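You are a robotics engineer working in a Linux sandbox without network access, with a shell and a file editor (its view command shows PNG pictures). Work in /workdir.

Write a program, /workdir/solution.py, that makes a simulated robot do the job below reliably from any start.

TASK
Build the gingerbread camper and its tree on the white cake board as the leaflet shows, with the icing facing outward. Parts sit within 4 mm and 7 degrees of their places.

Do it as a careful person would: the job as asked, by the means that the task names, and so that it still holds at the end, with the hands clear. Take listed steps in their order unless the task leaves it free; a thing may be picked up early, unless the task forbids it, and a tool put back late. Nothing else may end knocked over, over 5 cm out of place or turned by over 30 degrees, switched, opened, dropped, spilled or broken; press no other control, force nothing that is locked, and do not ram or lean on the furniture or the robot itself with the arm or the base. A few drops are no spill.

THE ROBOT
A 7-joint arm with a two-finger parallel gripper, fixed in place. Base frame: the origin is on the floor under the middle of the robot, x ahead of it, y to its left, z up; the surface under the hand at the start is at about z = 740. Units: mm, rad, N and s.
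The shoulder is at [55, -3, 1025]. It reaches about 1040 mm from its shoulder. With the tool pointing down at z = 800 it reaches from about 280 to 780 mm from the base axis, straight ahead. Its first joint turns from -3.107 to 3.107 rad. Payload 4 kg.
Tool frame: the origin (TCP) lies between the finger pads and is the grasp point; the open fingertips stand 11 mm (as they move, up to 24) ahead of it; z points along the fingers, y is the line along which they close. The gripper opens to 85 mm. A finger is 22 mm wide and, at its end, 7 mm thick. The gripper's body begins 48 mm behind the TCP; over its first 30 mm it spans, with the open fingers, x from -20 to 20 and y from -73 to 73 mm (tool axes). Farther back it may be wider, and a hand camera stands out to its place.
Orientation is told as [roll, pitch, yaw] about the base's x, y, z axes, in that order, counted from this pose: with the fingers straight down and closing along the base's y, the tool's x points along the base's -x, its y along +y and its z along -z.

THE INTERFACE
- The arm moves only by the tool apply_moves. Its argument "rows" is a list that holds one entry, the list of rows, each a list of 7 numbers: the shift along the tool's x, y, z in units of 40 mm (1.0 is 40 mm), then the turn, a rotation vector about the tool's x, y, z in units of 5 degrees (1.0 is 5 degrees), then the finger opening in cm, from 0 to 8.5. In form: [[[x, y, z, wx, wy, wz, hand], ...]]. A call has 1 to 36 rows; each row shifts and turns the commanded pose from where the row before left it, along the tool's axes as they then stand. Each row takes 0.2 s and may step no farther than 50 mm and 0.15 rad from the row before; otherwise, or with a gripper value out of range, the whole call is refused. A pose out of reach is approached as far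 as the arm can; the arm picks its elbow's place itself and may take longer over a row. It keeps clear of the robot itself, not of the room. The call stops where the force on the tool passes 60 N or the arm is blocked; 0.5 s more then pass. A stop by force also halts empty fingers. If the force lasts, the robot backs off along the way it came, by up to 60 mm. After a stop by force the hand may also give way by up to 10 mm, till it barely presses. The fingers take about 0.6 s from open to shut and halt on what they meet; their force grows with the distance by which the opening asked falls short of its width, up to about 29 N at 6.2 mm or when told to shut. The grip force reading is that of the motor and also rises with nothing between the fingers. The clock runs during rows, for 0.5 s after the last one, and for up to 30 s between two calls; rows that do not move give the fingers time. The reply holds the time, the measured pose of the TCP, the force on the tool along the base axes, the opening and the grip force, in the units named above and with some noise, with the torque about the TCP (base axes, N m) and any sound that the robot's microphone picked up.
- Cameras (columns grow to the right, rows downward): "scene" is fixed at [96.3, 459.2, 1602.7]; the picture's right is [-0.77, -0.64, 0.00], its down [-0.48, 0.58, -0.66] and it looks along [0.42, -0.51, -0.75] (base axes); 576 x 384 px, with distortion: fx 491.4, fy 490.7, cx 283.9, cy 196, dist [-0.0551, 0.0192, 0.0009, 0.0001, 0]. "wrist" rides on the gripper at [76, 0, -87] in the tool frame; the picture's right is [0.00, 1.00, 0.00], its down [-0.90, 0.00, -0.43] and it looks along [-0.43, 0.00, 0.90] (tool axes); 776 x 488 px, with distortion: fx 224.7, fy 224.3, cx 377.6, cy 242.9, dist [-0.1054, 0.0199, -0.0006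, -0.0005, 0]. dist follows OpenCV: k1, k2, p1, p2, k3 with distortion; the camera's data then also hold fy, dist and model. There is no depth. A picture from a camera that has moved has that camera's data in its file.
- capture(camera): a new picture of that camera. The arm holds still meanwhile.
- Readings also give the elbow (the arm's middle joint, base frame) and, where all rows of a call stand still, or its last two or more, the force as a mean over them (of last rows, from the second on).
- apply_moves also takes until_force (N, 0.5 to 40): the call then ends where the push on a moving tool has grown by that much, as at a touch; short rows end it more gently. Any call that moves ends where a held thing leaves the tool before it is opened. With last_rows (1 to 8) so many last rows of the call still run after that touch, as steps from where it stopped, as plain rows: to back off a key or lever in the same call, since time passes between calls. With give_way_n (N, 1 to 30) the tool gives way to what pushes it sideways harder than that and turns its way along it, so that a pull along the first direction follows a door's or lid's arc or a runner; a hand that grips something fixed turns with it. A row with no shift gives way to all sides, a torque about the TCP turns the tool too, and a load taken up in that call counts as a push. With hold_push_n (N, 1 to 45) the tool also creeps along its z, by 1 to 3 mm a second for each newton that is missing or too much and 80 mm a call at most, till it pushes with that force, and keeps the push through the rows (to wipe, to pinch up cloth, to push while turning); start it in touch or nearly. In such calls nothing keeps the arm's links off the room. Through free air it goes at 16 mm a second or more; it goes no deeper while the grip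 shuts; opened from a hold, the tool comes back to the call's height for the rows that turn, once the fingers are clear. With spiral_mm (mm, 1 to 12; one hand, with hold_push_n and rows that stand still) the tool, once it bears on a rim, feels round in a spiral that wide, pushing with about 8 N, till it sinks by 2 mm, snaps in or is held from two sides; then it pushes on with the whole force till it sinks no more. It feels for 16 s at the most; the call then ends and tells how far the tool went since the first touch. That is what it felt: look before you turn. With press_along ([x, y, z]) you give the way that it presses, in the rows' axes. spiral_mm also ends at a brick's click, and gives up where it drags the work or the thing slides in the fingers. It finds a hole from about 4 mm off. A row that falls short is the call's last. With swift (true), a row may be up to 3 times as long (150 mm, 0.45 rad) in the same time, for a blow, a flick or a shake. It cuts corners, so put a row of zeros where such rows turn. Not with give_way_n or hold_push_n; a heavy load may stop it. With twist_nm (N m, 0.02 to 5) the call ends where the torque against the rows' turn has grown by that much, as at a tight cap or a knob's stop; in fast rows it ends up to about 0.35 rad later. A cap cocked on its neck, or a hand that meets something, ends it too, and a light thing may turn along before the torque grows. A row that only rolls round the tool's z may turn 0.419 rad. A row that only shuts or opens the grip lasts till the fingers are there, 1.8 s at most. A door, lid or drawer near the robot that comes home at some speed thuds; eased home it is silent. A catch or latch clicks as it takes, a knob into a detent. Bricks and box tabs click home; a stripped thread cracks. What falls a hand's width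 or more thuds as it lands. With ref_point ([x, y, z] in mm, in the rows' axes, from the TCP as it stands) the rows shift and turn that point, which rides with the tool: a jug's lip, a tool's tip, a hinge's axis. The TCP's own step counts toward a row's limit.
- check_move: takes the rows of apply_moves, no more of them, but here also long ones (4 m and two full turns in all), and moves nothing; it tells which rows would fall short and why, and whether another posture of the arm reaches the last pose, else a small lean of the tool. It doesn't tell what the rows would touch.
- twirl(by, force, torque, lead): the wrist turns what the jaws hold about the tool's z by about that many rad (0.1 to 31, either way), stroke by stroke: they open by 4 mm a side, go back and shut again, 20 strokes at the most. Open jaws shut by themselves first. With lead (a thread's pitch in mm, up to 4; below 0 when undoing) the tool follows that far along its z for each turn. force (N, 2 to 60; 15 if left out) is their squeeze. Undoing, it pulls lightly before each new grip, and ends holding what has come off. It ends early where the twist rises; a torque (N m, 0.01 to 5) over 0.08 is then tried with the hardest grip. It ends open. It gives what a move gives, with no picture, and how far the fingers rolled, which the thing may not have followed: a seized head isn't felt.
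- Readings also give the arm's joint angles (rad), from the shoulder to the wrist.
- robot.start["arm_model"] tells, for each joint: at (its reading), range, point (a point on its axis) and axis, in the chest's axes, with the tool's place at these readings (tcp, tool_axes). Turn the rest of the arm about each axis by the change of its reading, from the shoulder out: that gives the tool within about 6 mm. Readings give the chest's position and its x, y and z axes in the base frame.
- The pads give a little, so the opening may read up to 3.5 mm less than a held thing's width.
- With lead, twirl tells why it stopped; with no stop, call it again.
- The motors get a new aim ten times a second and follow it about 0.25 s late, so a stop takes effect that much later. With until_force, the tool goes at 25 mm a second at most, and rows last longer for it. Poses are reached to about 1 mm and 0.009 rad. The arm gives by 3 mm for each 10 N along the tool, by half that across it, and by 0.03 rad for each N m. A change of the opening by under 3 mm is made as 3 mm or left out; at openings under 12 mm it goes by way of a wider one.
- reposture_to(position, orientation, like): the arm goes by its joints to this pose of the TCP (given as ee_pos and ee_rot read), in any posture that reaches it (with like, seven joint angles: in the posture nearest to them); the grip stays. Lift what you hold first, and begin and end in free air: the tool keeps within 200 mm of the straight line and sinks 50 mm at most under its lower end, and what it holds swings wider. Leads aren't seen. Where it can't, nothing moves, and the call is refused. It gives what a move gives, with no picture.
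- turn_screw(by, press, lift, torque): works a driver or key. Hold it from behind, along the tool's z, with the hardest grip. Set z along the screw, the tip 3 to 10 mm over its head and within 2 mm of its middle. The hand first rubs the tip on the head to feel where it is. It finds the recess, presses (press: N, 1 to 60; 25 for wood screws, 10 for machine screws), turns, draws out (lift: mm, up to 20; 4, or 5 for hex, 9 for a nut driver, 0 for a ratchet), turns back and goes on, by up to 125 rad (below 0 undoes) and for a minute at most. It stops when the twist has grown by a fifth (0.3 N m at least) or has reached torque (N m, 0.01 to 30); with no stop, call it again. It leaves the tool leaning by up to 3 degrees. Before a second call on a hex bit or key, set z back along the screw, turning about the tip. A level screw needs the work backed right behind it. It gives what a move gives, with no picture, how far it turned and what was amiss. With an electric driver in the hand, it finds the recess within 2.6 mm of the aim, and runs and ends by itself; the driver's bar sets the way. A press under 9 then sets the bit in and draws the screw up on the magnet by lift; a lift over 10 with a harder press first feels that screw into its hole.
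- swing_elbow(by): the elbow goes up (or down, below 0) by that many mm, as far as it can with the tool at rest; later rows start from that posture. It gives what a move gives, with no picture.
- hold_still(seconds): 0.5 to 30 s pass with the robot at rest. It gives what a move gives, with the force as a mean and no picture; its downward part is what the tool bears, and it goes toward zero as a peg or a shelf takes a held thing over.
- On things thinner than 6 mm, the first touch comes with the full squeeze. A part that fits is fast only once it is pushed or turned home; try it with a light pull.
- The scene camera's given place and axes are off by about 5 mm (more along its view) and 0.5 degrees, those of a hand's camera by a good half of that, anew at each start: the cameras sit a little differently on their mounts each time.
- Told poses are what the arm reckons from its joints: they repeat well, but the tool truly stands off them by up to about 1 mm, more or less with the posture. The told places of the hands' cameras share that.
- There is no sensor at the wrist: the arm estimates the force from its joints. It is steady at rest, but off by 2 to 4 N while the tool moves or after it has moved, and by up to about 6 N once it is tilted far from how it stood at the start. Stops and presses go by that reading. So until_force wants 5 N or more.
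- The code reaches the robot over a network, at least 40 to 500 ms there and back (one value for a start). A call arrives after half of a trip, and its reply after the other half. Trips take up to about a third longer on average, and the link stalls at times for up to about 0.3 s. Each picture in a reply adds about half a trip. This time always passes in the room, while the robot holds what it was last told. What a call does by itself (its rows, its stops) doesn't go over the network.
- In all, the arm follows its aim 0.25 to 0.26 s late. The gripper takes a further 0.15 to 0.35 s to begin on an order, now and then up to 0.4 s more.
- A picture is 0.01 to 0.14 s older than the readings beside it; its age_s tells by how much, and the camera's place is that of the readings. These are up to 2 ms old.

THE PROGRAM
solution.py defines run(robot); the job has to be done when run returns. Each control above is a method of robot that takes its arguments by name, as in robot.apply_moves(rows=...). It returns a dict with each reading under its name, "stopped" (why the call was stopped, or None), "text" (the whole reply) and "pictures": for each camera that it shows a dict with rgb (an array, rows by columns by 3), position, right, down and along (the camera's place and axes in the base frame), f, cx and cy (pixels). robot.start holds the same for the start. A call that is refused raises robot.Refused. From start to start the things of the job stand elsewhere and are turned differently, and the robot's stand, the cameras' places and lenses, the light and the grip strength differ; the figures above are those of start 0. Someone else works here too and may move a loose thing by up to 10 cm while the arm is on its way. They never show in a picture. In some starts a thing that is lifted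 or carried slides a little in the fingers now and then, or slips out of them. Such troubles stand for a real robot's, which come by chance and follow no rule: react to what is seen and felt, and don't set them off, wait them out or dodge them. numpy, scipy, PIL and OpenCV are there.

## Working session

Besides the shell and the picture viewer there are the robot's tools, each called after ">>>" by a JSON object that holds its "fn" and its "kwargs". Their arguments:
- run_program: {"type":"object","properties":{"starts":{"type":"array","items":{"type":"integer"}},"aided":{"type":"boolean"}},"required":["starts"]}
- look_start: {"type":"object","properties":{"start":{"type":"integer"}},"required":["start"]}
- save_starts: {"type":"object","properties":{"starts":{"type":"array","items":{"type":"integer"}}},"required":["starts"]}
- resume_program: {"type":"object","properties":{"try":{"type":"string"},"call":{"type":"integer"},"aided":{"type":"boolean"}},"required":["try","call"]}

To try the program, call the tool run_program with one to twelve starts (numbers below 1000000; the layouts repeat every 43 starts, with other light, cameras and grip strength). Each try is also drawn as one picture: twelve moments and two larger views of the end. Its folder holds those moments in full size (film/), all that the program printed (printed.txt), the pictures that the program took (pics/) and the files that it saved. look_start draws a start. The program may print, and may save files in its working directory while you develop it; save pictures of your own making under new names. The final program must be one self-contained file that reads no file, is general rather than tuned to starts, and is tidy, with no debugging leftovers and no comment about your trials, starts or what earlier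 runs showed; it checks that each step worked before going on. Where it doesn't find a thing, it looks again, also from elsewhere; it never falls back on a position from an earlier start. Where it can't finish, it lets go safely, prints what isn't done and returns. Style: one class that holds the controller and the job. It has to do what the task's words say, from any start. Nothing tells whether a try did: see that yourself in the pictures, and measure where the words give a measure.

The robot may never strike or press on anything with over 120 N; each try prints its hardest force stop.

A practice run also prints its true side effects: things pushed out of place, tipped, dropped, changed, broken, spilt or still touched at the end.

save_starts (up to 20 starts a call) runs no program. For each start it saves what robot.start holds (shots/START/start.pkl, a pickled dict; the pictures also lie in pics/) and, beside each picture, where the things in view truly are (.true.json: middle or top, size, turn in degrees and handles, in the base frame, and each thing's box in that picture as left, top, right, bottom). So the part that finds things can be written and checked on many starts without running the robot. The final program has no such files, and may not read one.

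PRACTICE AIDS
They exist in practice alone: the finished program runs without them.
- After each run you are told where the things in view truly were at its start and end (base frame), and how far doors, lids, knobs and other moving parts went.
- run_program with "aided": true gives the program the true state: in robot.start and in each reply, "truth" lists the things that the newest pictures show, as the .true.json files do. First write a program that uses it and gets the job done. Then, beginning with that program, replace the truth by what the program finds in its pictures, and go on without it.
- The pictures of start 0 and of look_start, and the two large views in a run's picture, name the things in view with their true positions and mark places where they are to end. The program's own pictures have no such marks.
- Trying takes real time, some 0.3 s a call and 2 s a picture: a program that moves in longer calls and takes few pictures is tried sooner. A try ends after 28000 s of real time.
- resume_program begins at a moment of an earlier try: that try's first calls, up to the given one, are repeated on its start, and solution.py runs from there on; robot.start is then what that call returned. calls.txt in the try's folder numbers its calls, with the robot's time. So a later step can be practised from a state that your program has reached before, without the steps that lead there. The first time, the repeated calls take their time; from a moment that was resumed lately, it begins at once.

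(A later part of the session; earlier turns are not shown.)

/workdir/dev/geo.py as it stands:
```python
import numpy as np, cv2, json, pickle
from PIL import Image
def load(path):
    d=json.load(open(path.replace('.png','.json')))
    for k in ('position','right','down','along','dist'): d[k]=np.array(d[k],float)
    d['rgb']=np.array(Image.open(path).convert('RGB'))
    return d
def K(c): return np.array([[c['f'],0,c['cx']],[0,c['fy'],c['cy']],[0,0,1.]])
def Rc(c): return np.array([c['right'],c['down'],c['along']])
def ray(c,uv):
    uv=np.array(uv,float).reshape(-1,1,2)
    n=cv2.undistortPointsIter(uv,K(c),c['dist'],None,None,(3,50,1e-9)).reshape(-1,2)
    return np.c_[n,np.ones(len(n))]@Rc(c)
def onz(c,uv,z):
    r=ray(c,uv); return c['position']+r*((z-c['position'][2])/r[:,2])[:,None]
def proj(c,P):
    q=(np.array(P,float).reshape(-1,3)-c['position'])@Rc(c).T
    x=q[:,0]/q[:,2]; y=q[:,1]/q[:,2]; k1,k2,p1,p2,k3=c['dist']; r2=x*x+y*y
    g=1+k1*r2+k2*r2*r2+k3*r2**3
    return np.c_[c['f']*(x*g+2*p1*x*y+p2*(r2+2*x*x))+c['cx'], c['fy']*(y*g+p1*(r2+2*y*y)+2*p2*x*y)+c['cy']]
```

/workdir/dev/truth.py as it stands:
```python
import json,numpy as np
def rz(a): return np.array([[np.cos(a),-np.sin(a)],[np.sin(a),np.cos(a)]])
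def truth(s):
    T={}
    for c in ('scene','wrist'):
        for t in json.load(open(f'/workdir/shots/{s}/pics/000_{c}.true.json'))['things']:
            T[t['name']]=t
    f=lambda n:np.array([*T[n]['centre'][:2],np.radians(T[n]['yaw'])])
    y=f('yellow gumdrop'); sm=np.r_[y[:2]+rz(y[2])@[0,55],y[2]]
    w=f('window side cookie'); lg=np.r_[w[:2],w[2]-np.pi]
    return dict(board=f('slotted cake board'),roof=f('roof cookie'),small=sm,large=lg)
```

```bash
cd /workdir; cat src/b_vision.py
```

```text
def make_view(picture, correction=np.eye(4)):
    """A picture with its camera's pose; the correction is the camera's true place on its mount."""
    told = np.eye(4)
    told[:3, :3] = Rotation.from_matrix(
        np.array([picture["right"], picture["down"], picture["along"]], float).T).as_matrix()
    told[:3, 3] = picture["position"]
    matrix = np.array([[picture["f"], 0, picture["cx"]],
                       [0, picture.get("fy", picture["f"]), picture["cy"]], [0, 0, 1.0]])
    image = cv2.GaussianBlur(np.asarray(picture["rgb"], np.float32), (0, 0), 0.7)
    return SimpleNamespace(told=told, camera=told @ correction, matrix=matrix, image=image,
                           lens=np.array(picture.get("dist", np.zeros(5)), float), hand=None, tool=None,
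                           likeness=None)


def project(view, points, camera=None):
    """Pixels and depths of points."""
    camera = view.camera if camera is None else camera
    local = (points - camera[:3, 3]) @ camera[:3, :3]
    sideways = np.linalg.norm(local[..., :2], axis=-1)
    flat = local[..., :2] / np.maximum(local[..., 2], sideways / 3.0 + 1e-6)[..., None]
    x, y = flat[..., 0], flat[..., 1]
    k1, k2, p1, p2, k3 = view.lens
    square = x * x + y * y
    gain = 1 + square * (k1 + square * (k2 + square * k3))
    bent = np.stack([x * gain + 2 * p1 * x * y + p2 * (square + 2 * x * x),
                     y * gain + 2 * p2 * x * y + p1 * (square + 2 * y * y)], axis=-1)
    return bent * np.diag(view.matrix)[:2] + view.matrix[:2, 2], local[..., 2]


def sample(image, pixels, border=0.0):
    pixels = np.asarray(pixels, np.float32)
    return cv2.remap(image, pixels[..., 0], pixels[..., 1], cv2.INTER_LINEAR,
                     borderMode=cv2.BORDER_CONSTANT, borderValue=(border,) * 4)


RAY_TABLES = {}


def pixel_rays(view):
    """The ray of every pixel in the camera's axes, scaled to a depth of one."""
    key = view.matrix.tobytes()
    if key not in RAY_TABLES:
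        rows, columns = view.image.shape[:2]
        grid = np.stack(np.meshgrid(np.arange(columns), np.arange(rows)), axis=-1).astype(np.float32)
        flat = cv2.undistortPointsIter(grid.reshape(-1, 1, 2), view.matrix, view.lens, None, None,
                                       (cv2.TERM_CRITERIA_COUNT, 20, 0))
        RAY_TABLES[key] = np.dstack([flat.reshape(rows, columns, 2), np.ones((rows, columns), np.float32)])
    return RAY_TABLES[key]


def render(view, bodies):
    """What the camera should see of (shape, pose) pairs: per pixel the body, face, colour and depth."""
    rays = pixel_rays(view)
    size = np.array(rays.shape[1::-1])
    depth = np.full(rays.shape[:2], 1e5, np.float32)
    label = np.zeros(rays.shape[:2], np.int32)
    table = [(-1, -1, COLOUR_INDEX["table"], 1.0)]
    for number, (shape, frame) in enumerate(bodies + ([view.hand] if view.hand else [])):
        corners = moved(frame, shape.corners)
        pixels, depths = project(view, corners)
        normals = shape.normals @ frame[:3, :3].T
        offsets = ((corners[shape.ends[:-1]] - view.camera[:3, 3]) * normals).sum(axis=1) + shape.layers
        for face in np.flatnonzero(offsets < 0):
            span = slice(shape.ends[face], shape.ends[face + 1])
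            low = np.maximum(np.floor(pixels[span].min(axis=0)), 0).astype(int)
            high = np.minimum(np.ceil(pixels[span].max(axis=0)) + 1, size).astype(int)
            if (high <= low).any() or depths[span].max() < 5:
                continue
            box = np.s_[low[1]:high[1], low[0]:high[0]]
            mask = np.zeros(depth[box].shape, np.uint8)
            cv2.fillPoly(mask, [np.round((pixels[span] - low) * 16).astype(np.int32)], 1, shift=4)
            slope = rays[box] @ (normals[face] @ view.camera[:3, :3]).astype(np.float32)
            here = np.clip(offsets[face] / np.minimum(slope, -1e-4), 1, depths[span].max())
            nearer = (mask > 0) & (here < depth[box])
            depth[box][nearer] = here[nearer]
            label[box][nearer] = len(table)
            table.append((number, face, shape.colours[face], 0.65 + 0.35 * normals[face, 2]))
    body, face, colour, shade = np.array(table).T
    return SimpleNamespace(label=label, depth=depth, body=body.astype(int), face=face.astype(int),
                           colour=colour.astype(int), paint=PALETTE[colour.astype(int)] * shade[:, None])


def visible_edges(view, drawn, number, shape, frame):
    """The edge samples of one drawn body that show, with the colour step to expect across them."""
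    points = moved(frame, shape.points)
    pixels, depths = project(view, points)
    along = project(view, points + 0.3 * shape.alongs @ frame[:3, :3].T)[0] - pixels
    outwards = shape.outwards @ frame[:3, :3].T
    across = np.c_[-along[:, 1], along[:, 0]] / (np.linalg.norm(along, axis=1, keepdims=True) + 1e-9)
    across *= np.sign(((project(view, points + 0.3 * outwards)[0] - pixels) * across).sum(axis=1))[:, None]
    size = np.array(drawn.label.shape[::-1])
    keep = (depths > 20) & (pixels > 6).all(axis=1) & (pixels < size - 7).all(axis=1)

    def look_up(layer, distance):
        spot = np.clip(np.round(pixels + distance * across), 0, size - 1).astype(int)
        return layer[spot[:, 1], spot[:, 0]]

    inside, outside = look_up(drawn.label, -1.5), look_up(drawn.label, 2.0)
    keep &= (drawn.body[inside] == number) & (drawn.face[inside] == shape.faces)
    keep &= (drawn.body[outside] == number) | (look_up(drawn.depth, 2.0) > depths - 3)
    for distance in (-3.0, 3.0):
        keep &= drawn.colour[look_up(drawn.label, distance)] != COLOUR_INDEX["hand"]
    sight = view.camera[:3, 3] - points
    behind_rim = (sight * outwards).sum(axis=1) > 0.7 * sight[:, 2]
    keep &= ~(behind_rim & (shape.layers[shape.faces] > 2))
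    step = drawn.paint[inside] - drawn.paint[outside]
    keep &= np.linalg.norm(step, axis=1) > 25
    same_stuff = drawn.colour[inside] == drawn.colour[outside]
    return SimpleNamespace(points=shape.points[keep], across=across[keep], step=step[keep],
                           weight=np.where(same_stuff[keep], 0.5, 1.0))


def find_edges(view, pixels, edges, reach):
    """Searches across each expected edge for its colour step: the offsets in pixels, and which showed."""
    offsets = np.arange(-reach - 1, reach + 1.01, 0.5)
    strength = np.linalg.norm(edges.step, axis=1)
    profile = sample(view.image, pixels[:, None] + offsets[None, :, None] * edges.across[:, None])
    fall = profile[:, :-2] - profile[:, 2:]
    match = (fall * (edges.step / strength[:, None])[:, None]).sum(axis=2)
    score = np.minimum(match, 0.3 * strength[:, None] + 0.1 * match) * (1 - 0.4 * (offsets[1:-1] / reach) ** 2)
    peak = (match[:, 1:-1] >= match[:, :-2]) & (match[:, 1:-1] > match[:, 2:])
    best = np.where(peak, score[:, 1:-1], -1e3).argmax(axis=1) + 1
    rows = np.arange(len(best))
    before, top, after = match[rows, best - 1], match[rows, best], match[rows, best + 1]
    found = peak[rows, best - 1] & (top > np.maximum(2.5, 0.04 * strength))
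    return offsets[best + 1] + 0.25 * (before - after) / np.minimum(before - 2 * top + after, -1e-6), found


def fit_edges(views, arrange, fitted, spread, reaches, start=None):
    """Finds the parameters for which the model's edges meet those in the pictures.

    arrange(parameters, view) gives the camera's pose and the (shape, pose) pairs; fitted tells
    which of them count. spread is how far each parameter is expected to lie from zero, and
    reaches are the search widths in pixels, one for each round.
    """
    spread = np.asarray(spread, float)
    values = np.zeros(len(spread)) if start is None else np.array(start, float)
    groups, drawn_at = [], None

    def pixels_of(parameters):
        arranged = {id(view): arrange(parameters, view) for view in views}
        return [project(view, moved(arranged[id(view)][1][number][1], edges.points), arranged[id(view)][0])[0]
                for view, number, edges in groups]

    for reach in reaches:
        if drawn_at is None or max(np.abs(a - b).max() for a, b in zip(drawn_at, pixels_of(values))) > 1.5:
            groups = []
            for view in views:
                view.camera, bodies = arrange(values, view)
                drawn = render(view, bodies)
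                groups += [(view, number, visible_edges(view, drawn, number, *bodies[number])) for number in fitted]
            groups = [group for group in groups if len(group[2].points)]
            if not groups:
                return SimpleNamespace(values=values, share=0.0, count=0, doubt=spread)
            drawn_at = pixels_of(values)
        pixels = pixels_of(values)
        offsets, found = map(np.concatenate, zip(*(
            find_edges(view, spots, edges, reach) for (view, _, edges), spots in zip(groups, pixels))))
        across = np.vstack([edges.across for _, _, edges in groups])
        weight = np.concatenate([edges.weight for _, _, edges in groups])
        pixels = np.vstack(pixels)
        slopes = np.stack([((np.vstack(pixels_of(values + 0.01 * unit)) - pixels) * across).sum(axis=1) / 0.01
                           for unit in np.eye(len(values))], axis=1)
        step, misfit = np.zeros(len(values)), offsets
        for scale in np.geomspace(reach, max(0.5, reach / 6), 8):
            trust = found * weight / (1 + (misfit / scale) ** 2) ** 2
            normal = slopes.T @ (slopes * trust[:, None]) + np.diag(1 / spread ** 2)
            step = np.linalg.solve(normal, slopes.T @ (trust * offsets) - values / spread ** 2)
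            misfit = offsets - slopes @ step
        values = values + step
    for view in views:
        view.camera = arrange(values, view)[0]
    good = found & (np.abs(misfit) < 1.2)
    return SimpleNamespace(values=values, share=float((good * weight).sum() / weight.sum()), count=int(good.sum()),
                           doubt=np.sqrt(np.diag(np.linalg.inv(normal))))


def likeness(view):
    """For each kind of surface, a map of how well the pixels' colours suit it, from 0 to 1."""
    def traits(rgb):
        logs = np.log(rgb + 4)
        return np.stack([logs[..., 0] - logs[..., 1], logs[..., 2] - logs[..., 1],
                         np.log(rgb.mean(axis=-1) + 4)], axis=-1)

    if view.likeness is None:
        seen = traits(view.image)
        view.likeness = np.array([1 / (1 + ((((seen - centre) / spread) ** 2).sum(axis=-1) / 7) ** 2)
                                  for centre, spread in zip(traits(PALETTE), PALETTE_SPREAD)])
    return view.likeness


def agreement(view, bodies, chosen):
    """How well the colours suit the chosen bodies where they should show, and over how many pixels."""
    drawn = render(view, bodies)
    rows, columns = np.nonzero(np.isin(drawn.body, chosen)[drawn.label])
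    if not len(rows):
        return 0.0, 0
    colours = drawn.colour[drawn.label[rows, columns]]
    suits = likeness(view)[colours, rows, columns]
    counts = np.bincount(colours)
    return float(np.average(suits, weights=counts[colours] ** -0.5)), len(rows)


def landmarks(eye, bodies, frame):
    """Points of an assembly and of the table round it that show from the eye, and their colours."""
    sight = frame[:3, 3] - eye
    camera = pose(*eye, np.degrees(np.arctan2(sight[1], sight[0])),
                  np.degrees(np.arctan2(np.hypot(*sight[:2]), sight[2])))
    focal = np.floor(np.linalg.norm(sight) / 100) * 40 + 20
    view = SimpleNamespace(camera=camera, matrix=np.array([[focal, 0, 90], [0, focal, 90], [0, 0, 1]]),
                           lens=np.zeros(5), image=np.zeros((181, 181)), hand=None)
    drawn = render(view, [(shape, frame @ seat) for shape, seat in bodies])
    rays = pixel_rays(view) @ camera[:3, :3].T
    covered = (drawn.label > 0).astype(np.uint8)
    rim = cv2.dilate(covered, np.ones((13, 13))) > cv2.dilate(covered, np.ones((5, 5)))
    depth = np.where(covered, drawn.depth, (TABLE - eye[2]) / np.minimum(rays[..., 2], -0.05))
    used = rim | (covered > 0)
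    points, colours = (eye + rays * depth[..., None])[used], drawn.colour[drawn.label][used]
    chosen = []
    for colour in np.unique(colours):
        group = np.flatnonzero(colours == colour)
        chosen.extend(np.random.default_rng(0).permutation(group)[:int(min(len(group) ** 0.6, 35))])
    return moved(np.linalg.inv(frame), points[chosen]), colours[chosen]


def sweep(view, bodies, level, centre, radius, cell=5.0):
    """The likeliest poses, with their scores, of an assembly that stands at this level near the centre."""
    margin, size = int(260 / cell), int(2 * radius / cell) + 1
    ticks = (np.arange(size + 2 * margin) - margin) * cell - radius
    grid = np.stack(np.meshgrid(ticks, ticks, indexing="ij"), axis=-1) + centre[:2]
    hidden = render(view, []).label > 0
    suits = [cv2.dilate(np.where(hidden, np.float32(0.3), layer), np.ones((2, 2))) for layer in likeness(view)]
    yaws = np.arange(0, 360, 6)
    scores = np.zeros((len(yaws), size, size), np.float32)
    pixels, maps = {}, {}
    for score, yaw in zip(scores, yaws):
        if yaw % 18 == 0:
            points, colours = landmarks(view.camera[:3, 3], bodies, pose(*centre[:2], level, yaw + 6))
        spots = np.clip(np.round(moved(pose(yaw=yaw), points)[:, :2] / cell).astype(int) + margin, 0, 2 * margin)
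        heights = np.round(points[:, 2] / 7.5) * 7.5
        for colour in np.unique(colours):
            group, total = colours == colour, np.zeros((size, size), np.float32)
            for (i, j), height in zip(spots[group], heights[group]):
                if height not in pixels:
                    pixels[height] = project(view, np.dstack([grid, np.full(grid.shape[:2], level + height)]))[0]
                if (height, colour) not in maps:
                    maps[height, colour] = sample(suits[colour], pixels[height], 0.3)
                total += maps[height, colour][i:i + size, j:j + size]
            score += np.log1p(8 * total / group.sum()) * group.mean()
    found = []
    for _ in range(4):
        k, i, j = np.unravel_index(scores.argmax(), scores.shape)
        found.append((scores[k, i, j], pose(*grid[i + margin, j + margin], level, yaws[k])))
        scores[np.arange(k - 5, k + 6) % len(yaws), max(i - 10, 0):i + 11, max(j - 10, 0):j + 11] = 0
    return found
```

```bash
cd /workdir; cat src/c_job.py
```

```text
def log(*words): print(*words, file=open("log.txt", "a"))  #DBG

BOARD, LARGE, SMALL, ROOF, HAND = "cake board", "large holder", "small holder", "roof", "hand"
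CLEAR_LEVEL = TABLE + 152.0
WORK_AREA = [np.array([x, y]) for x in (100.0, 600.0) for y in (-750.0, -250.0, 250.0)]
LEVEL_TOOL = np.diag([-1.0, 1.0, -1.0])
NOMINAL_MOUNT = pose(76, 0, -87, pitch=-25.5) @ pose(yaw=90)

# The leaflet's steps in their order: name, shape, where it waits, where it goes, the turns
# about the upright that leave it as good, its width in the grip and the fingertips' height on it.
STEPS = [
    ("first wheel", "wheel", (SMALL, pose(-46, -10, 8.5)), (BOARD, pose(-59, 52.5, 8.5, 180)), (0, 180), 44, -6),
    ("second wheel", "wheel", (SMALL, pose(46, -10, 8.5)), (BOARD, pose(-59, -52.5, 8.5)), (0, 180), 44, -6),
    ("rear wall", "end wall", (LARGE, pose(48, 75)), (BOARD, pose(-99, 0, 0, -90)), (0,), 7, 43),
    ("front wall", "end wall", (LARGE, pose(-48, 75)), (BOARD, pose(25, 0, 0, 90)), (0,), 7, 43),
    ("window side", "window side", (LARGE, pose(yaw=180)), (BOARD, pose(-37, 37, 0, 180)), (0,), 7, 59),
    ("door side", "door side", (LARGE, pose(0, -75)), (BOARD, pose(-37, -37)), (0,), 7, 59),
    (ROOF, "roof", (None, None), (BOARD, pose(-37, 0, 82)), (0,), 26, 9.5),
    *[(f"{colour} gumdrop", f"{colour} gumdrop", (SMALL, pose(x, -55)), (ROOF, pose(*RINGS[colour], 7)),
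       tuple(range(0, 360, 30)), 16.3, 6.5) for colour, x in (("yellow", 0), ("green", -55), ("red", 55))],
    ("forked tree", "forked tree", (SMALL, pose(-46, 45)), (BOARD, pose(93, 0)), (0, 180), 7, 42),
    ("pointed tree", "pointed tree", (SMALL, pose(46, 45, -13)), (BOARD, pose(93, 0, 0, 90)), (0, 180), 7, 74),
]


def hand_boxes(opening):
    """Boxes (low and high corners, with y taken without its sign) that hold the hand, camera and wrist."""
    inner, tip = opening / 2, fingertip(opening)
    boxes = [((-11, inner, tip - 38), (11, inner + 8, tip)), ((-14, inner, tip - 45), (14, inner + 24, tip - 30)),
             ((-38, 0, tip - 125), (38, 45, tip - 75)), ((-47, 0, -340), (47, 47, tip - 125)),
             ((30, 0, -125), (103, 25, -70)), ((0, 0, -180), (88, 48, -130))]
    for back, part in ((45, 0.0), (55, 0.25), (65, 0.5), (75, 0.75), (85, 1.0)):
        width = (1 - part) * (inner + 34) + part * (66 + opening / 12)
        boxes.append(((-20, inner, tip - back - 10 - 15 * part), (20, width, tip - back)))
    return np.array(boxes, float)


def wrap(angle):
    return (angle + np.pi) % (2 * np.pi) - np.pi


class CamperBuilder:
    """Finds the kit, then fetches and seats its parts in the leaflet's order."""

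    def __init__(self, robot):
        self.robot = robot
        self.reply = robot.start
        self.aim = self.tool()
        self.opening = min(85.0, float(robot.start["grip_width"]))
        self.correction = np.eye(4)
        self.mount = np.linalg.inv(self.aim) @ make_view(robot.start["pictures"]["wrist"]).told
        joints = np.array(robot.start["arm_model"]["point"], float)
        self.shoulder = np.r_[joints[0, :2], joints[1, 2]] + robot.start["chest position"]
        self.arm_length = np.linalg.norm(joints[3] - joints[1]) + np.linalg.norm(joints[5] - joints[3])
        self.hand_length = np.linalg.norm(robot.start["arm_model"]["tcp"] - joints[5])
        self.things = {name: SimpleNamespace(name=name, kind=kind, shape=SHAPES[kind], host=None, seat=None)
                       for name, kind in ((BOARD, "board"), (LARGE, LARGE), (SMALL, SMALL))}
        for name, kind, (host, seat), (goal_host, goal), turns, width, grip_level in STEPS:
            self.things[name] = SimpleNamespace(
                name=name, kind=kind, shape=SHAPES[kind], host=host, seat=seat, goal_host=goal_host,
                goal=goal, turns=turns, width=width, grip_level=grip_level, done=False)
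        self.parts = [self.things[step[0]] for step in STEPS]

    # ---- moving the arm

    def tool(self):
        result = pose(*self.reply["ee_pos"])
        result[:3, :3] = Rotation.from_euler("xyz", self.reply["ee_rot"]).as_matrix() @ LEVEL_TOOL
        return result

    def stretch(self, tool):
        """How much longer than the straight arm the way from the shoulder to the wrist is."""
        return np.linalg.norm(tool[:3, 3] - self.hand_length * tool[:3, 2] - self.shoulder) - self.arm_length

    def eased(self, tool):
        """The pose, leaned outward just enough to be well within reach."""
        outward = (tool[:3, 3] - self.shoulder) * (1, 1, 0)
        lean = Rotation.from_rotvec(np.cross(outward, UP) / np.linalg.norm(outward), degrees=True).as_matrix()
        tool = tool.copy()
        for _ in range(60):
            if self.stretch(tool) < -12:
                break
            tool[:3, :3] = lean @ tool[:3, :3]
        return tool

    def polar(self, tool):
        """Radius, bearing, height, the camera side's heading from the outward way, and the lean."""
        offset = tool[:3, 3] - self.shoulder
        bearing = np.arctan2(offset[1], offset[0])
        axis = np.cross(-UP, tool[:3, 2])
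        lean = axis * np.arccos(np.clip(-tool[2, 2], -1, 1)) / (np.linalg.norm(axis) + 1e-12)
        level = Rotation.from_rotvec(-lean).as_matrix() @ tool[:3, :3]
        heading = wrap(np.arctan2(level[1, 0], level[0, 0]) - bearing)
        lean = Rotation.from_euler("z", -bearing).apply(lean)
        return np.array([np.hypot(*offset[:2]), bearing, tool[2, 3], heading, *lean[:2]])

    def from_polar(self, values):
        radius, bearing, height, heading, *lean = values
        return (pose(*self.shoulder[:2], height, np.degrees(bearing))
                @ nudge([radius, 0, 0, *np.degrees(lean), 0]) @ pose(yaw=np.degrees(heading), roll=180))

    def follow(self, path, **options):
        """Sends a path of near poses as rows; tells why it stopped early, if it did."""
        for first in range(0, len(path), 36):
            rows, travelled = [], 0.0
            for target in path[first:first + 36]:
                step = difference(self.aim, target)
                rows.append([*(step[:3] / 40).tolist(), *(step[3:] / 5).tolist(), self.opening / 10])
                travelled += np.linalg.norm(step[:3])
                self.aim = target
            self.reply = self.robot.apply_moves(rows=[rows], **options)
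            lag = difference(self.aim, self.tool())
            if "heard" in self.reply["text"]: log("   HEARD", [l for l in self.reply["text"].split("\n") if "heard" in l], self.reply["t"])  #DBG
            if self.reply["stopped"]:
                log("   stopped:", self.reply["stopped"], lag.round(1), self.reply["wrist_force"])  #DBG
                self.aim = self.tool()
                return self.reply["stopped"]
            if np.linalg.norm(lag[:3]) > 2.5: log("   lag", lag.round(1), [l for l in self.reply["text"].split("\n") if "reach" in l], self.reply["joint angles"])  #DBG
            if travelled > 40:
                self.aim = self.aim @ nudge(0.6 * lag)
        return None

    def straight(self, start, target, stride, turn=6.0):
        step = difference(start, target)
        count = max(1, int(np.ceil(max(np.linalg.norm(step[:3]) / stride, np.linalg.norm(step[3:]) / turn))))
        return [start @ nudge(step * k / count) for k in range(1, count + 1)]

    def line(self, target, stride=25.0, **options):
        return self.follow(self.straight(self.aim, target, stride), **options)

    def settle(self, target):
        """Brings the measured pose onto the target."""
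        for _ in range(3):
            error = difference(self.tool(), target)
            if np.linalg.norm(error[:3]) < 0.45 and np.linalg.norm(error[3:]) < 0.3:
                break
            wanted = self.aim @ nudge(0.8 * error)
            self.line(wanted, 4.0)
            self.aim = self.aim @ nudge(0.5 * difference(self.aim, target))

    def clear_height(self):
        """The TCP height at which the hand and what it holds pass over everything."""
        hang = fingertip(0)
        for thing in self.riders(HAND):
            hang = max(hang, -(moved(thing.seat, thing.shape.corners) @ self.aim[2, :3]).min())
        return CLEAR_LEVEL + hang

    def travel(self, target):
        """Up, round the robot above everything, and down; the wrist never turns through its stop."""
        here, there = self.polar(self.aim), self.polar(target)
        here[3] += 2 * np.pi * np.round((self.reply["joint angles"][6] - here[3]) / (2 * np.pi))
        height = self.clear_height()
        stops = [here, there]
        if np.linalg.norm(target[:2, 3] - self.aim[:2, 3]) > 12 or abs(here[3] - there[3]) > 0.1:
            stops[1:1] = [np.r_[stop[:2], max(stop[2], height), stop[3:]] for stop in (here, there)]
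            if abs(here[1] - there[1]) > 0.35 and here[0] + there[0] > 1200:
                stops.insert(2, np.r_[600, (stops[1][1:] + stops[2][1:]) / 2])
        path = [self.aim]
        for first, last in zip(stops, stops[1:]):
            span = np.abs(last - first) / (30, 30 / max(first[0], last[0]), 30, 0.12, 0.08, 0.08)
            count = int(np.ceil(max(np.linalg.norm(span[:3]), span[3] + abs(last[1] - first[1]) / 0.12, *span[4:])))
            for values in np.linspace(first, last, count + 1)[1:]:
                path += self.straight(path[-1], self.eased(self.from_polar(values)), 40.0, 8.0)
        stopped = self.follow(path[1:] or path)
        if not stopped and abs(self.reply["joint angles"][2]) > 0.9:
            self.reply = self.robot.swing_elbow(by=200)
        return stopped

    def set_fingers(self, opening):
        self.opening = opening
        self.follow([self.aim])

    def grip(self, width):
        """Closes only just onto a part, since a squeeze would crack it; true if the fingers hold it."""
        wide = self.opening
        asked = width - (0.75 if width < 12 else 2.2 if 20 < width < 40 else 1.1)
        for extra in (0.0, 0.1, 0.15, 0.15):
            self.set_fingers(asked - extra)
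            log(f"   grip asked {asked - extra:.2f} gap {self.reply['grip_width']} force {self.reply['finger_force']}", self.reply["wrist_force"])  #DBG
            if self.reply["finger_force"] > 1.5:
                self.opening = asked + 1.0
                return True
            self.set_fingers(wide)
        return False

    # ---- what is where

    def where(self, name, tool=None):
        if name == HAND:
            return self.tool() if tool is None else tool
        thing = self.things[name]
        if thing.host is None:
            return thing.seat
        host = self.where(thing.host, tool)
        return None if host is None else host @ thing.seat

    def riders(self, name):
        direct = [thing for thing in self.things.values() if thing.host == name]
        return direct + [rider for thing in direct for rider in self.riders(thing.name)]

    def known(self):
        return [thing for thing in self.things.values() if self.where(thing.name) is not None]

    def clearance(self, tool, opening, spared):
        """The least gap between the hand at this pose and the kit, but for the spared things."""
        points = np.vstack([moved(self.where(thing.name), thing.shape.points[::3])
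                            for thing in self.known() if thing.name not in spared])
        points = moved(np.linalg.inv(tool), points[points[:, 2] > tool[2, 3] - 12])
        points[:, 1] = np.abs(points[:, 1])
        return min(np.linalg.norm(np.maximum(np.maximum(low - points, points - high), 0), axis=1).min(initial=99)
                   for low, high in hand_boxes(opening))

    # ---- seeing

    def look(self):
        reply = self.robot.capture(camera="wrist")
        picture = reply["pictures"]["wrist"]
        self.truth = reply.get("truth")  #DBG
        view = make_view(picture, self.correction)
        view.tool = view.told @ np.linalg.inv(self.mount)
        view.hand = (make_shape(hand_faces(self.reply["grip_width"])), view.told @ np.linalg.inv(NOMINAL_MOUNT))
        self.dump(view, picture)  #DBG
        return view

    def dump(self, view, picture):  #DBG
        import pickle, sys  #DBG
        self.count = getattr(self, "count", 0) + 1  #DBG
        state = {n: (t.host, t.seat) for n, t in self.things.items()}  #DBG
        view.number = self.count  #DBG
        picture = {**picture, "rgb": cv2.imencode(".png", picture["rgb"])[1]}  #DBG
        pickle.dump(dict(picture=picture, reply={k: v for k, v in self.reply.items() if k != "pictures"}, truth=self.truth, state=state, correction=self.correction, by=sys._getframe(2).f_code.co_name), open(f"v{self.count:03d}.pkl", "wb"))  #DBG

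    def refit(self, views, name, freedom, spread, reaches, alone=False):
        """Fits a thing, with what rides on it, along some of its six freedoms; nothing is changed."""
        known = self.known()
        group = [name] + [rider.name for rider in self.riders(name)]
        chosen = [k for k, thing in enumerate(known) if thing.name in (group[:1] if alone else group)]
        start = self.things[name].seat

        def seat_for(values):
            step = np.zeros(6)
            step[freedom] = values
            return start @ nudge(step)

        def arrange(values, view):
            self.things[name].seat = seat_for(values)
            bodies = [(thing.shape, self.where(thing.name, view.tool)) for thing in known]
            self.things[name].seat = start
            return view.camera, bodies

        fit = fit_edges(views, arrange, chosen, spread, reaches)
        fit.seat = seat_for(fit.values)
        fit.colour, fit.area = agreement(views[-1], arrange(fit.values, views[-1])[1], chosen)
        log(f"   v{getattr(views[-1], 'number', 0)} fit {name}: {fit.values.round(2)} +-{fit.doubt.round(2)} share {fit.share:.2f} n {fit.count} colour {fit.colour:.2f} area {fit.area}")  #DBG
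        return fit

    def search(self, view, name, centres, radius):
        """The best pose for a thing on the table around these centres, and how well it fits."""
        level = TABLE if name == ROOF else TABLE + BASE_HEIGHT
        thing = self.things[name]
        bodies = [(thing.shape, np.eye(4))] + [(rider.shape, rider.seat) for rider in self.things.values()
                                               if rider.host == name]
        found = [item for centre in centres for item in sweep(view, bodies, level, centre, radius)]
        best, best_merit = None, 0.0
        for _, guess in sorted(found, key=lambda item: -item[0])[:8]:
            def arrange(values, view, guess=guess):
                frame = guess @ pose(values[0], values[1], 0, values[2])
                return view.camera, [(shape, frame @ seat) for shape, seat in bodies]

            fit = fit_edges([view], arrange, range(len(bodies)), [20, 20, 10], [8, 5, 3, 2] if view.hand else [5, 3, 2])
            arranged = arrange(fit.values, view)[1]
            merit = fit.share * agreement(view, arranged, range(len(bodies)))[0] * min(1.0, fit.count / 150)
            if merit > best_merit:
                best, best_merit = arranged[0][1], merit
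        log(f"   search {name}: {None if best is None else difference(np.eye(4), best).round(1)} merit {best_merit:.2f}")  #DBG
        return best, best_merit

    def view_pose(self, spot, height, heading):
        """A tool pose that has the camera this high over the table, nearly above the spot."""
        bearing = np.arctan2(*(spot[:2] - self.shoulder[:2])[::-1])
        tool = pose(*spot[:2], TABLE + height, np.degrees(bearing) + heading, roll=180) @ pose(-60, 0, 87)
        for _ in range(3):
            leaned = self.eased(tool)
            camera = moved(leaned, [60, 0, -87])
            tool[:2, 3] += 0.5 * (spot[:2] - camera[:2]) * (np.linalg.norm(tool[:2, 3] - self.shoulder[:2]) < 740)
        return self.eased(tool)

    def find(self, name, hint=None):
        """Finds a thing that stands on the table: near the hint, by the scene camera, then all over."""
        def spots():
            if hint is not None:
                yield hint[:2], 300, 90
            guess, merit = self.search(make_view(self.robot.capture(camera="scene")["pictures"]["scene"]),
                                       name, WORK_AREA, 260)
            if merit > 0.2:
                yield guess[:2, 3], 300, -90
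                yield guess[:2, 3], 380, 90
            for bearing in np.radians([-45, -75, -15, 15, -100]):
                yield self.shoulder[:2] + 560 * np.array([np.cos(bearing), np.sin(bearing)]), 420, 90

        self.things[name].seat = None
        for spot, height, heading in spots():
            for _ in range(2):
                self.travel(self.view_pose(spot, height, heading))
                guess, merit = self.search(self.look(), name, [spot], 0.7 * height)
                if merit < 0.3:
                    break
                if merit > 0.42 and np.linalg.norm(guess[:2, 3] - spot) < 110:
                    self.things[name].host, self.things[name].seat = None, guess
                    return
                spot, height = guess[:2, 3], 300
        raise RuntimeError(f"the {name} was not found")

    def track(self, view, name):
        """Updates where a thing stands from a picture; false if it does not show near its known place."""
        fit = self.refit([view], name, [0, 1, 5], [10, 10, 5], [8, 5, 3, 2])
        if fit.share < 0.55 or fit.colour < 0.45 or fit.count < 80:
            return False
        self.things[name].seat = fit.seat
        return True

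    def calibrate(self):
        """Finds the wrist camera's true place on its mount from views of the board at several turns."""
        board = self.things[BOARD]
        views = []
        for along, height, heading in ((0, 270, 135), (-50, 240, 60), (40, 240, -10), (-40, 240, -75), (20, 260, -140)):
            self.travel(self.view_pose(moved(board.seat, [along, 0, 0]), height, heading))
            views.append(self.look())

        def arrange(values, view):
            return view.told @ nudge(values[:6]), [(board.shape, board.seat @ pose(*values[6:8], 0, values[8]))]

        fit = fit_edges(views, arrange, [0], [4, 4, 5, 0.5, 0.5, 0.5, 15, 15, 5], [16, 12, 8, 5, 3, 2, 2])
        log("calibration", fit.values.round(2), fit.doubt.round(2), fit.share)  #DBG
        if fit.share < 0.9:
            return False
        self.correction, board.seat = nudge(fit.values[:6]), arrange(fit.values, views[0])[1][0][1]
        return True

    # ---- the job

    def width_of(self, part, grasp):
        return part.width + (8 if part.kind == "roof" and abs(grasp[0, 1]) > 0.5 else 0)

    def grasp_pose(self, part, heading, pitch):
        """The tool's pose on a part, with the camera's side raised by the pitch."""
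        dip = 11 * np.sin(np.radians(pitch))
        tips = pose(yaw=heading) @ pose(dip * (part.kind == "roof"), 0, part.grip_level + dip)
        return tips @ pose(pitch=-pitch, roll=180) @ pose(z=-fingertip(part.width))

    def awkwardness(self, part, tool, rise):
        """A cost for working on the part with the tool at this pose and up to rise above it."""
        stretch = max(self.stretch(tool), self.stretch(shifted(tool, rise * UP)))
        gap = self.clearance(tool, part.width + 14, [part.name])
        turn = abs(self.polar(tool)[3])
        cramp = max(0, -400 - self.stretch(tool))
        return (cramp * 0.3 + max(0, cramp - 50) * 5 + max(0, stretch + 16) * 0.5 + max(0, stretch + 5) * 20 + max(0, 6 - gap) * 3 + 30 * (gap < 1)
                + 0.2 * turn + 40 * max(0, turn - 2.5))

    def plan(self, part, goals):
        """The cheapest way to take the part to one of the goals: cost, grasp, sideways lean and goal."""
        start = self.where(part.name)
        headings = {"roof": (0, 180, 90, 270), "wheel": (90, 270)}.get(part.kind, part.turns if len(part.turns) > 2 else (0, 180))
        pitches = (0, 10, 20, 30, 38, 46, 54) if part.kind == "roof" else (0, 10, 20, 30) if len(headings) == 2 else (0,)
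        options = []
        for heading in headings:
            for pitch in pitches:
                grasp = self.grasp_pose(part, heading, pitch)
                taking = min((self.awkwardness(part, start @ grasp @ pose(roll=lean), 18) + 1.5 * abs(lean), lean)
                             for lean in (0, -1.5, 1.5))
                putting = min((self.awkwardness(part, goal @ grasp, 25), k) for k, goal in enumerate(goals))
                cost = taking[0] + putting[0] + pitch / 8 + (part.kind == "roof" and heading % 180 != 0)
                options.append((cost, grasp, taking[1], putting[1], heading, pitch))
        best = min(options, key=lambda option: option[0])
        log(f"   plan {part.name}: cost {best[0]:.1f} heading {best[4]} pitch {best[5]} lean {best[2]} goal {best[3]} stretch {self.stretch(start @ best[1]):.0f} {self.stretch(goals[best[3]] @ best[1]):.0f}")  #DBG
        return best[:4]

    def ground_of(self, name):
        """The thing on the table that carries this one."""
        while self.things[name].host is not None:
            name = self.things[name].host
        return name

    def pick(self, part, grasp, lean):
        ground = self.ground_of(part.name)
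        self.opening = part.width + (8 if part.kind == "roof" else 0) + 14
        rise = part.shape.corners[:, 2].max() - part.grip_level + 22
        hover = self.eased(shifted(self.where(part.name) @ grasp, rise * UP))
        self.travel(hover)
        view = self.look()
        if not self.track(view, ground):
            self.find(ground, self.where(ground)[:2, 3])
            return False
        if part.name != ground:
            self.refit([view], part.name, [0, 1], [1, 1], [3, 2])
        target = self.where(part.name) @ grasp @ pose(roll=lean)
        if np.linalg.norm(target[:2, 3] - hover[:2, 3]) > 12:
            return False
        self.line(shifted(target, 18 * UP), 6.0, until_force=10)
        self.line(target, 4.0, until_force=10)
        self.settle(target)
        self.grip(self.width_of(part, grasp))
        log("   closed", self.reply["grip_width"], self.reply["finger_force"], self.reply["wrist_force"], difference(target, self.tool()).round(2))  #DBG
        part.host, part.seat = HAND, np.linalg.inv(grasp)
        self.refit([self.look()], part.name, [0, 1, 2, 3, 4, 5], [3, 0.5, 3, 0.5, 4, 0.5], [6, 4, 3, 2])
        self.line(shifted(self.aim, 18 * UP), 3.0)
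        log("   lifted", self.reply["grip_width"], self.reply["finger_force"], self.reply["wrist_force"])  #DBG
        self.refit([self.look()], part.name, [0, 1, 2, 3, 4, 5], [3, 0.5, 3, 0.5, 4, 0.5], [6, 4, 3, 2])
        return True

    def place(self, part, host, goal):
        ground = self.ground_of(host)
        entry = {"wheel": 13, "roof": 9, "pointed tree": 72}.get(part.kind, 4 if "gumdrop" in part.kind else 12)
        for rise in (max(entry + 25, 90 if "side" in part.kind else 0), entry + 4):
            target = self.where(host) @ goal @ np.linalg.inv(part.seat)
            self.travel(shifted(target, rise * UP))
            view = self.look()
            if not self.track(view, ground):
                self.find(ground, self.where(ground)[:2, 3])
                return self.place(part, host, goal)
            if host != ground:
                self.track(view, host)
            self.refit([view], part.name, [0, 1, 2, 3, 4, 5], [3, 0.5, 3, 0.5, 4, 0.5], [6, 4, 3, 2])
        target = self.where(host) @ goal @ np.linalg.inv(part.seat)
        self.settle(shifted(target, (entry + 3) * UP))
        self.line(target, 1.5, until_force=12)
        self.settle(target)
        self.refit([self.look()], part.name, [0, 1, 2, 3, 4, 5], [3, 0.5, 3, 0.5, 4, 0.5], [6, 4, 3, 2])
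        log("   seated", (self.tool()[:3, 3] - target[:3, 3]).round(2), self.reply["wrist_force"], self.reply["grip_width"])  #DBG
        self.set_fingers(part.width + 14 + (8 if part.kind == "roof" else 0))
        part.host, part.seat = host, goal
        rise = part.shape.corners[:, 2].max() - part.grip_level + 22
        self.line(self.eased(shifted(target, rise * UP)), 8.0)
        self.refit([self.look()], part.name, [0, 1, 2, 3, 4, 5], [3, 3, 3, 3, 3, 3], [6, 4, 3, 2])

    def install(self, part):
        for _ in range(5):
            goals = [part.goal @ pose(yaw=turn) for turn in part.turns]
            cost, grasp, lean, choice = self.plan(part, [self.where(part.goal_host) @ goal for goal in goals])
            host = part.goal_host
            if part.kind == "roof" and cost > 5 and part.host is None:
                host, goals = LARGE, [pose(yaw=turn) for turn in range(0, 360, 20)]
                cost, grasp, lean, choice = self.plan(part, [self.where(host) @ goal for goal in goals])
            if self.pick(part, grasp, lean):
                self.place(part, host, goals[choice])
                if host == part.goal_host:
                    part.done = True
                    return

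    def build(self):
        scene = make_view(self.robot.start["pictures"]["scene"])
        hints = {name: self.search(scene, name, WORK_AREA, 260) for name in (BOARD, LARGE, SMALL, ROOF)}
        for name, (guess, merit) in hints.items():
            self.find(name, guess[:2, 3] if merit > 0.2 else None)
            if name == BOARD:
                self.calibrate()
        for part in self.parts:
            log("STEP", part.name, self.reply["t"])  #DBG
            self.install(part)
        self.travel(self.view_pose(self.where(BOARD)[:2, 3], 330, 90))
        self.look()  #DBG


def run(robot):
    CamperBuilder(robot).build()
```

```bash
cd /workdir; for s in 0 1 5 6 7 8 9 10; do echo "== $s"; grep -A14 "STEP rear wall" runs/021_start$s/log.txt | grep -E "grip|closed|lifted|plan|stopped"; grep -A14 "STEP front wall" runs/021_start$s/log.txt | grep -E "grip|closed|lifted|plan|stopped"; done; cat runs/021_start0/calls.txt | sed -n 55,100p | cut -c1-200
```

```text
== 0
   plan rear wall: cost 0.6 heading 180 pitch 0 lean 0 goal 0 stretch -139 -378
   grip asked 6.25 gap 7.0 force 3.7 [0.6, -0.4, -0.7]
   closed 7.0 3.7 [0.6, -0.4, -0.7] [ 0.07 -0.3  -0.13  0.    0.11 -0.02]
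   lifted 7.0 0.1 [-0.2, -0.6, -0.4]
   plan front wall: cost 0.6 heading 180 pitch 0 lean 0 goal 0 stretch -129 -260
   grip asked 6.25 gap 6.7 force 0.2 [0.0, -0.7, -0.2]
   grip asked 6.15 gap 6.7 force 1.9 [0.0, -0.5, -0.4]
   closed 6.7 1.9 [0.0, -0.5, -0.4] [-0.01 -0.19 -0.13 -0.29  0.   -0.02]
   lifted 6.7 1.6 [0.2, -0.9, -2.2]
== 1
   plan rear wall: cost 0.5 heading 0 pitch 0 lean 0 goal 0 stretch -92 -230
   grip asked 6.25 gap 6.8 force 4.2 [-0.7, -0.4, -0.7]
   closed 6.8 4.2 [-0.7, -0.4, -0.7] [-0.63  0.62  0.07 -0.17  0.11  0.21]
   lifted 7.6 0.0 [-1.3, -0.2, -1.5]
   plan front wall: cost 0.5 heading 180 pitch 0 lean 0 goal 0 stretch -73 -123
   grip asked 6.25 gap 6.8 force 0.4 [-0.6, -0.1, -0.2]
   grip asked 6.15 gap 6.8 force 2.8 [-0.6, -0.1, -0.4]
   closed 6.8 2.8 [-0.6, -0.1, -0.4] [-0.3  -0.08 -0.03 -0.11  0.23 -0.1 ]
   lifted 6.8 2.7 [-0.4, -0.9, -1.7]
== 5
   plan rear wall: cost 0.5 heading 180 pitch 0 lean 0 goal 0 stretch -92 -284
   grip asked 6.25 gap 7.3 force 0.0 [0.4, -0.9, 0.7]
   grip asked 6.15 gap 6.8 force 1.3 [0.2, -0.8, 0.7]
   grip asked 6.10 gap 6.8 force 3.4 [0.3, -0.8, 0.8]
   closed 6.8 3.4 [0.3, -0.8, 0.8] [-0.07  0.14 -0.33  0.    0.29 -0.08]
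   lifted 6.8 3.4 [-0.3, 0.4, -0.8]
   plan front wall: cost 0.5 heading 180 pitch 0 lean 0 goal 0 stretch -39 -168
   grip asked 6.25 gap 6.8 force 4.1 [-0.5, -1.6, 0.3]
   closed 6.8 4.1 [-0.5, -1.6, 0.3] [-0.17 -0.07  0.47  0.11  0.11 -0.19]
   lifted 6.8 4.6 [0.8, -0.9, -0.9]
== 6
   plan rear wall: cost 0.2 heading 180 pitch 0 lean 0 goal 0 stretch -108 -167
   grip asked 6.25 gap 7.1 force 0.1 [-0.4, -0.8, 0.7]
   grip asked 6.15 gap 6.7 force 1.3 [-0.5, -0.7, 0.7]
   grip asked 6.10 gap 6.7 force 3.2 [-0.6, -0.7, 0.7]
   closed 6.7 3.2 [-0.6, -0.7, 0.7] [ 0.59 -0.06 -0.63 -0.11 -0.    0.18]
   lifted 6.7 3.2 [0.7, -1.1, 0.2]
   plan front wall: cost 0.5 heading 0 pitch 0 lean 0 goal 0 stretch -61 -146
   grip asked 6.25 gap 6.7 force 4.3 [0.9, -1.5, -0.4]
   closed 6.7 4.3 [0.9, -1.5, -0.4] [ 0.33  0.02 -0.13 -0.06  0.   -0.06]
   lifted 6.7 4.4 [-0.3, -0.8, -1.9]
== 7
   plan rear wall: cost 0.4 heading 0 pitch 0 lean 0 goal 0 stretch -52 -97
   grip asked 6.25 gap 6.9 force 3.0 [0.8, -1.0, 1.3]
   closed 6.9 3.0 [0.8, -1.0, 1.3] [ 0.18 -0.38  0.27 -0.29 -0.23  0.06]
   lifted 6.9 2.8 [-0.8, -0.7, -0.8]
   plan front wall: cost 0.3 heading 180 pitch 0 lean 0 goal 0 stretch -33 -133
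   grip asked 6.25 gap 6.9 force 2.2 [0.0, -0.8, 0.6]
   closed 6.9 2.2 [0.0, -0.8, 0.6] [-0.23  0.13 -0.63 -0.11 -0.52  0.09]
   lifted 6.9 2.6 [-0.9, -0.7, 0.9]
== 8
   plan rear wall: cost 0.5 heading 180 pitch 0 lean 0 goal 0 stretch -201 -176
   grip asked 6.25 gap 7.2 force 4.1 [-0.8, 1.8, 0.1]
   closed 7.2 4.1 [-0.8, 1.8, 0.1] [-0.01  0.11  0.27  0.23  0.11 -0.3 ]
   lifted 7.5 0.0 [-0.5, 0.6, 0.6]
   plan front wall: cost 0.5 heading 0 pitch 0 lean 0 goal 0 stretch -199 -280
   grip asked 6.25 gap 6.8 force 0.1 [0.0, 1.1, 2.0]
   grip asked 6.15 gap 6.8 force 1.6 [-0.2, 1.0, 2.1]
   closed 6.8 1.6 [-0.2, 1.0, 2.1] [ 0.03  0.29  0.37 -0.11 -0.11 -0.11]
   lifted 6.8 2.5 [-0.3, 0.4, 1.2]
== 9
   plan rear wall: cost 0.3 heading 180 pitch 0 lean 0 goal 0 stretch -42 -299
   grip asked 6.25 gap 6.8 force 4.2 [0.7, -0.8, 1.6]
   closed 6.8 4.2 [0.7, -0.8, 1.6] [ 0.09 -0.07 -0.23 -0.11  0.11 -0.06]
   lifted 7.1 0.1 [0.4, -0.1, -1.6]
   plan front wall: cost 5.1 heading 0 pitch 0 lean 1.5 goal 0 stretch -7 -260
   grip asked 6.25 gap 6.8 force 0.2 [1.6, 1.3, 0.5]
   grip asked 6.15 gap 6.8 force 2.4 [1.5, 1.4, 0.7]
   closed 6.8 2.4 [1.5, 1.4, 0.7] [-0.14  0.34  0.17 -0.41 -0.12 -0.06]
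   lifted 6.8 3.0 [1.0, 0.4, 1.2]
== 10
   plan rear wall: cost 0.6 heading 0 pitch 0 lean 0 goal 0 stretch -231 -319
   grip asked 6.25 gap 7.2 force 0.1 [0.6, 0.2, -0.5]
   grip asked 6.15 gap 6.8 force 1.1 [0.5, 0.3, -0.5]
   grip asked 6.10 gap 6.8 force 3.7 [0.5, 0.3, -0.5]
   closed 6.8 3.7 [0.5, 0.3, -0.5] [ 0.3   0.39 -0.53  0.    0.11 -0.42]
   lifted 6.8 3.4 [-0.4, -0.6, -1.5]
   plan front wall: cost 0.5 heading 180 pitch 0 lean 0 goal 0 stretch -205 -205
   grip asked 6.25 gap 6.8 force 4.2 [-0.3, -1.1, -1.1]
   closed 6.8 4.2 [-0.3, -1.1, -1.1] [ 0.07  0.08 -0.23  0.11 -0.11 -0.14]
   lifted 6.8 4.1 [0.1, -1.1, -2.3]
55 103.0 s capture
56 111.0 s apply_moves
57 111.1 s capture
58 112.3 s apply_moves
59 112.4 s capture
60 113.6 s apply_moves
61 114.4 s apply_moves
62 115.3 s apply_moves
63 118.1 s apply_moves
64 118.9 s apply_moves
65 119.8 s apply_moves
66 120.6 s apply_moves
67 120.7 s capture
68 122.3 s apply_moves
69 124.3 s apply_moves
70 124.5 s capture
71 132.6 s apply_moves
72 133.5 s apply_moves
73 133.6 s capture
74 136.1 s apply_moves
75 137.8 s apply_moves
76 139.1 s apply_moves
77 139.2 s capture
78 141.4 s apply_moves
79 141.5 s capture
80 147.1 s apply_moves
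81 147.2 s capture
82 148.4 s apply_moves
83 148.6 s capture
84 149.8 s apply_moves
85 150.6 s apply_moves
86 151.4 s apply_moves
87 154.3 s apply_moves
88 155.1 s apply_moves
89 155.3 s capture
90 156.9 s apply_moves
91 158.9 s apply_moves
92 159.1 s capture
93 164.3 s apply_moves
94 164.4 s capture
95 166.8 s apply_moves
96 168.5 s apply_moves
97 169.3 s apply_moves
98 170.2 s apply_moves
99 171.2 s apply_moves
100 172.4 s apply_moves
```

```bash
cd /workdir; cat dev/show.py dev/lib.py dev/tl.py; ls runs/021_start0 | head -30; ls dev
```

```text
import sys; sys.path.insert(0,'/workdir/dev')
from lib import *
def loadv(run,n):
    d=pickle.load(open(glob.glob(f'/workdir/runs/{run}*')[0]+f'/v{n:03d}.pkl','rb'))
    d['picture']['rgb']=cv2.imdecode(d['picture']['rgb'],1)
    return d
def raw(run,n,crop=(240,150,520,360),s=1.85):
    d=loadv(run,n); im=d['picture']['rgb']
    if crop: im=im[crop[1]:crop[3],crop[0]:crop[2]]
    im=cv2.resize((255*(im/255)**.7).astype(np.uint8),None,fx=s,fy=s,interpolation=cv2.INTER_CUBIC)
    cv2.putText(im,f"{n} {d['by']}",(4,16),0,.55,(255,255,0),1); return im
if __name__=='__main__':
    run=sys.argv[1]; full=sys.argv[2]=='f'
    ns=[int(a) for a in sys.argv[3:]]
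    tile([raw(run,n,None,1) if full else raw(run,n) for n in ns])
import sys,glob,os
sys.path.insert(0,'/workdir/dev')
import json,pickle
from PIL import Image
for f in sorted(glob.glob('/workdir/src/[a-z]_*.py')): exec(compile(open(f).read(),f,'exec'))
from geo import load
from truth import truth
def overlay(view,bodies,fitted=None,s=2,crop=None):
    d=render(view,bodies); im=cv2.resize((255*(view.image.clip(0,255)/255)**.7).astype(np.uint8),None,fx=s,fy=s,interpolation=cv2.INTER_CUBIC)
    h=cv2.resize((d.colour[d.label]==COLOUR_INDEX['hand']).astype(np.uint8),None,fx=s,fy=s,interpolation=cv2.INTER_NEAREST)
    im[(cv2.dilate(h,np.ones((3,3)))>h)]=(255,0,255)
    for n in (range(len(bodies)) if fitted is None else fitted):
        e=visible_edges(view,d,n,*bodies[n])
        if not len(e.points): continue
        px=project(view,moved(bodies[n][1],e.points))[0]; off,ok=find_edges(view,px,e,3)
        for p,o,k in zip(px,off,ok):
            q=np.round((p+.5)*s-.5).astype(int); im[q[1]:q[1]+2,q[0]:q[0]+2]=(0,255,255) if k and abs(o)<1.2 else (255,0,0)
    if crop: im=im[crop[1]*s:crop[3]*s,crop[0]*s:crop[2]*s]
    return im
def tile(ims,W=1560,name='a'):
    rows=[];cur=[];w=0
    for im in ims:
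        if w+im.shape[1]>W and cur: rows.append(cur);cur=[];w=0
        cur.append(im);w+=im.shape[1]
    rows.append(cur)
    H=sum(max(i.shape[0] for i in r) for r in rows); out=np.zeros((H,max(sum(i.shape[1] for i in r) for r in rows),3),np.uint8);y=0
    for r in rows:
        x=0
        for i in r: out[y:y+i.shape[0],x:x+i.shape[1]]=i;x+=i.shape[1]
        y+=max(i.shape[0] for i in r)
    Image.fromarray(out).save(f'/workdir/tmp/{name}.png')
MOUNT=pose(76,0,-87)@pose(pitch=-25.5)@pose(yaw=90)
def tposes(s):
    t=truth(s); return {k:pose(v[0],v[1],740 if k=='roof' else 762,np.degrees(v[2])) for k,v in t.items()}
def kit(P):
    L,S=P['large'],P['small']
    return [(SHAPES[n],f) for n,f in [('board',P['board']),('roof',P['roof']),('large holder',L),('door side',L@pose(0,-75)),('window side',L@pose(yaw=180)),('end wall',L@pose(48,75)),('end wall',L@pose(-48,75)),
      ('small holder',S),('wheel',S@pose(46,-10,9)),('wheel',S@pose(-46,-10,9)),('forked tree',S@pose(-46,45)),('pointed tree',S@pose(46,45,-13)),('red gumdrop',S@pose(55,-55)),('yellow gumdrop',S@pose(0,-55)),('green gumdrop',S@pose(-55,-55))]]
import sys; sys.path.insert(0,'/workdir/dev')
from show import *
run=sys.argv[1]
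n=1; last={}
d0=glob.glob(f'/workdir/runs/{run}*')[0]
while os.path.exists(d0+f'/v{n:03d}.pkl'):
    d=pickle.load(open(d0+f'/v{n:03d}.pkl','rb')); r=d['reply']
    tool=pose(*r['ee_pos']); tool[:3,:3]=Rotation.from_euler('xyz',r['ee_rot']).as_matrix()@LEVEL_TOOL
    held=[k for k,(h,s) in d['state'].items() if h=='hand']
    out=[]
    for t in d['truth'] or []:
        c=np.array(t['centre']); nm=t['name']
        loc=moved(np.linalg.inv(tool),c)
        if held and np.linalg.norm(loc[:2])<16 and -5<loc[2]<70 and not any(w in nm for w in ('holder','board')):
            out.append(f"[{nm[:12]} inhand {loc.round(1)} tilt {t['tilt']}]"); 
        if any(w in nm for w in ('holder','board','leaf','bowl')) or (nm.startswith('roof') and c[2]<760):
            key=nm if 'bowl' not in nm else None
            if key and key in last and (np.linalg.norm(c-last[key][0])>2.5 or abs(t['yaw']-last[key][1])%360>1.5): out.append(f"MOVED {nm} {last[key]} -> {c} {t['yaw']}")
            if key: last[key]=(c,t['yaw'])
    if out and (len(sys.argv)>2 or 'MOVED' in str(out)): print(n,r['t'],d['by'],held,r['finger_force'],*out)
    n+=1
calls.txt
film
film.png
log.txt
pics
printed.txt
solution.py
v001.pkl
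v002.pkl
v003.pkl
v004.pkl
v005.pkl
v006.pkl
v007.pkl
v008.pkl
v009.pkl
v010.pkl
v011.pkl
v012.pkl
v013.pkl
v014.pkl
v015.pkl
v016.pkl
v017.pkl
v018.pkl
v019.pkl
v020.pkl
v021.pkl
v022.pkl
v023.pkl
b1.py
b2.py
b3.py
b4.py
base.py
bundle.py
geo.py
leaf.py
lib.py
mk.sh
show.py
t1.py
t2.py
t3.py
tl.py
truth.py
```

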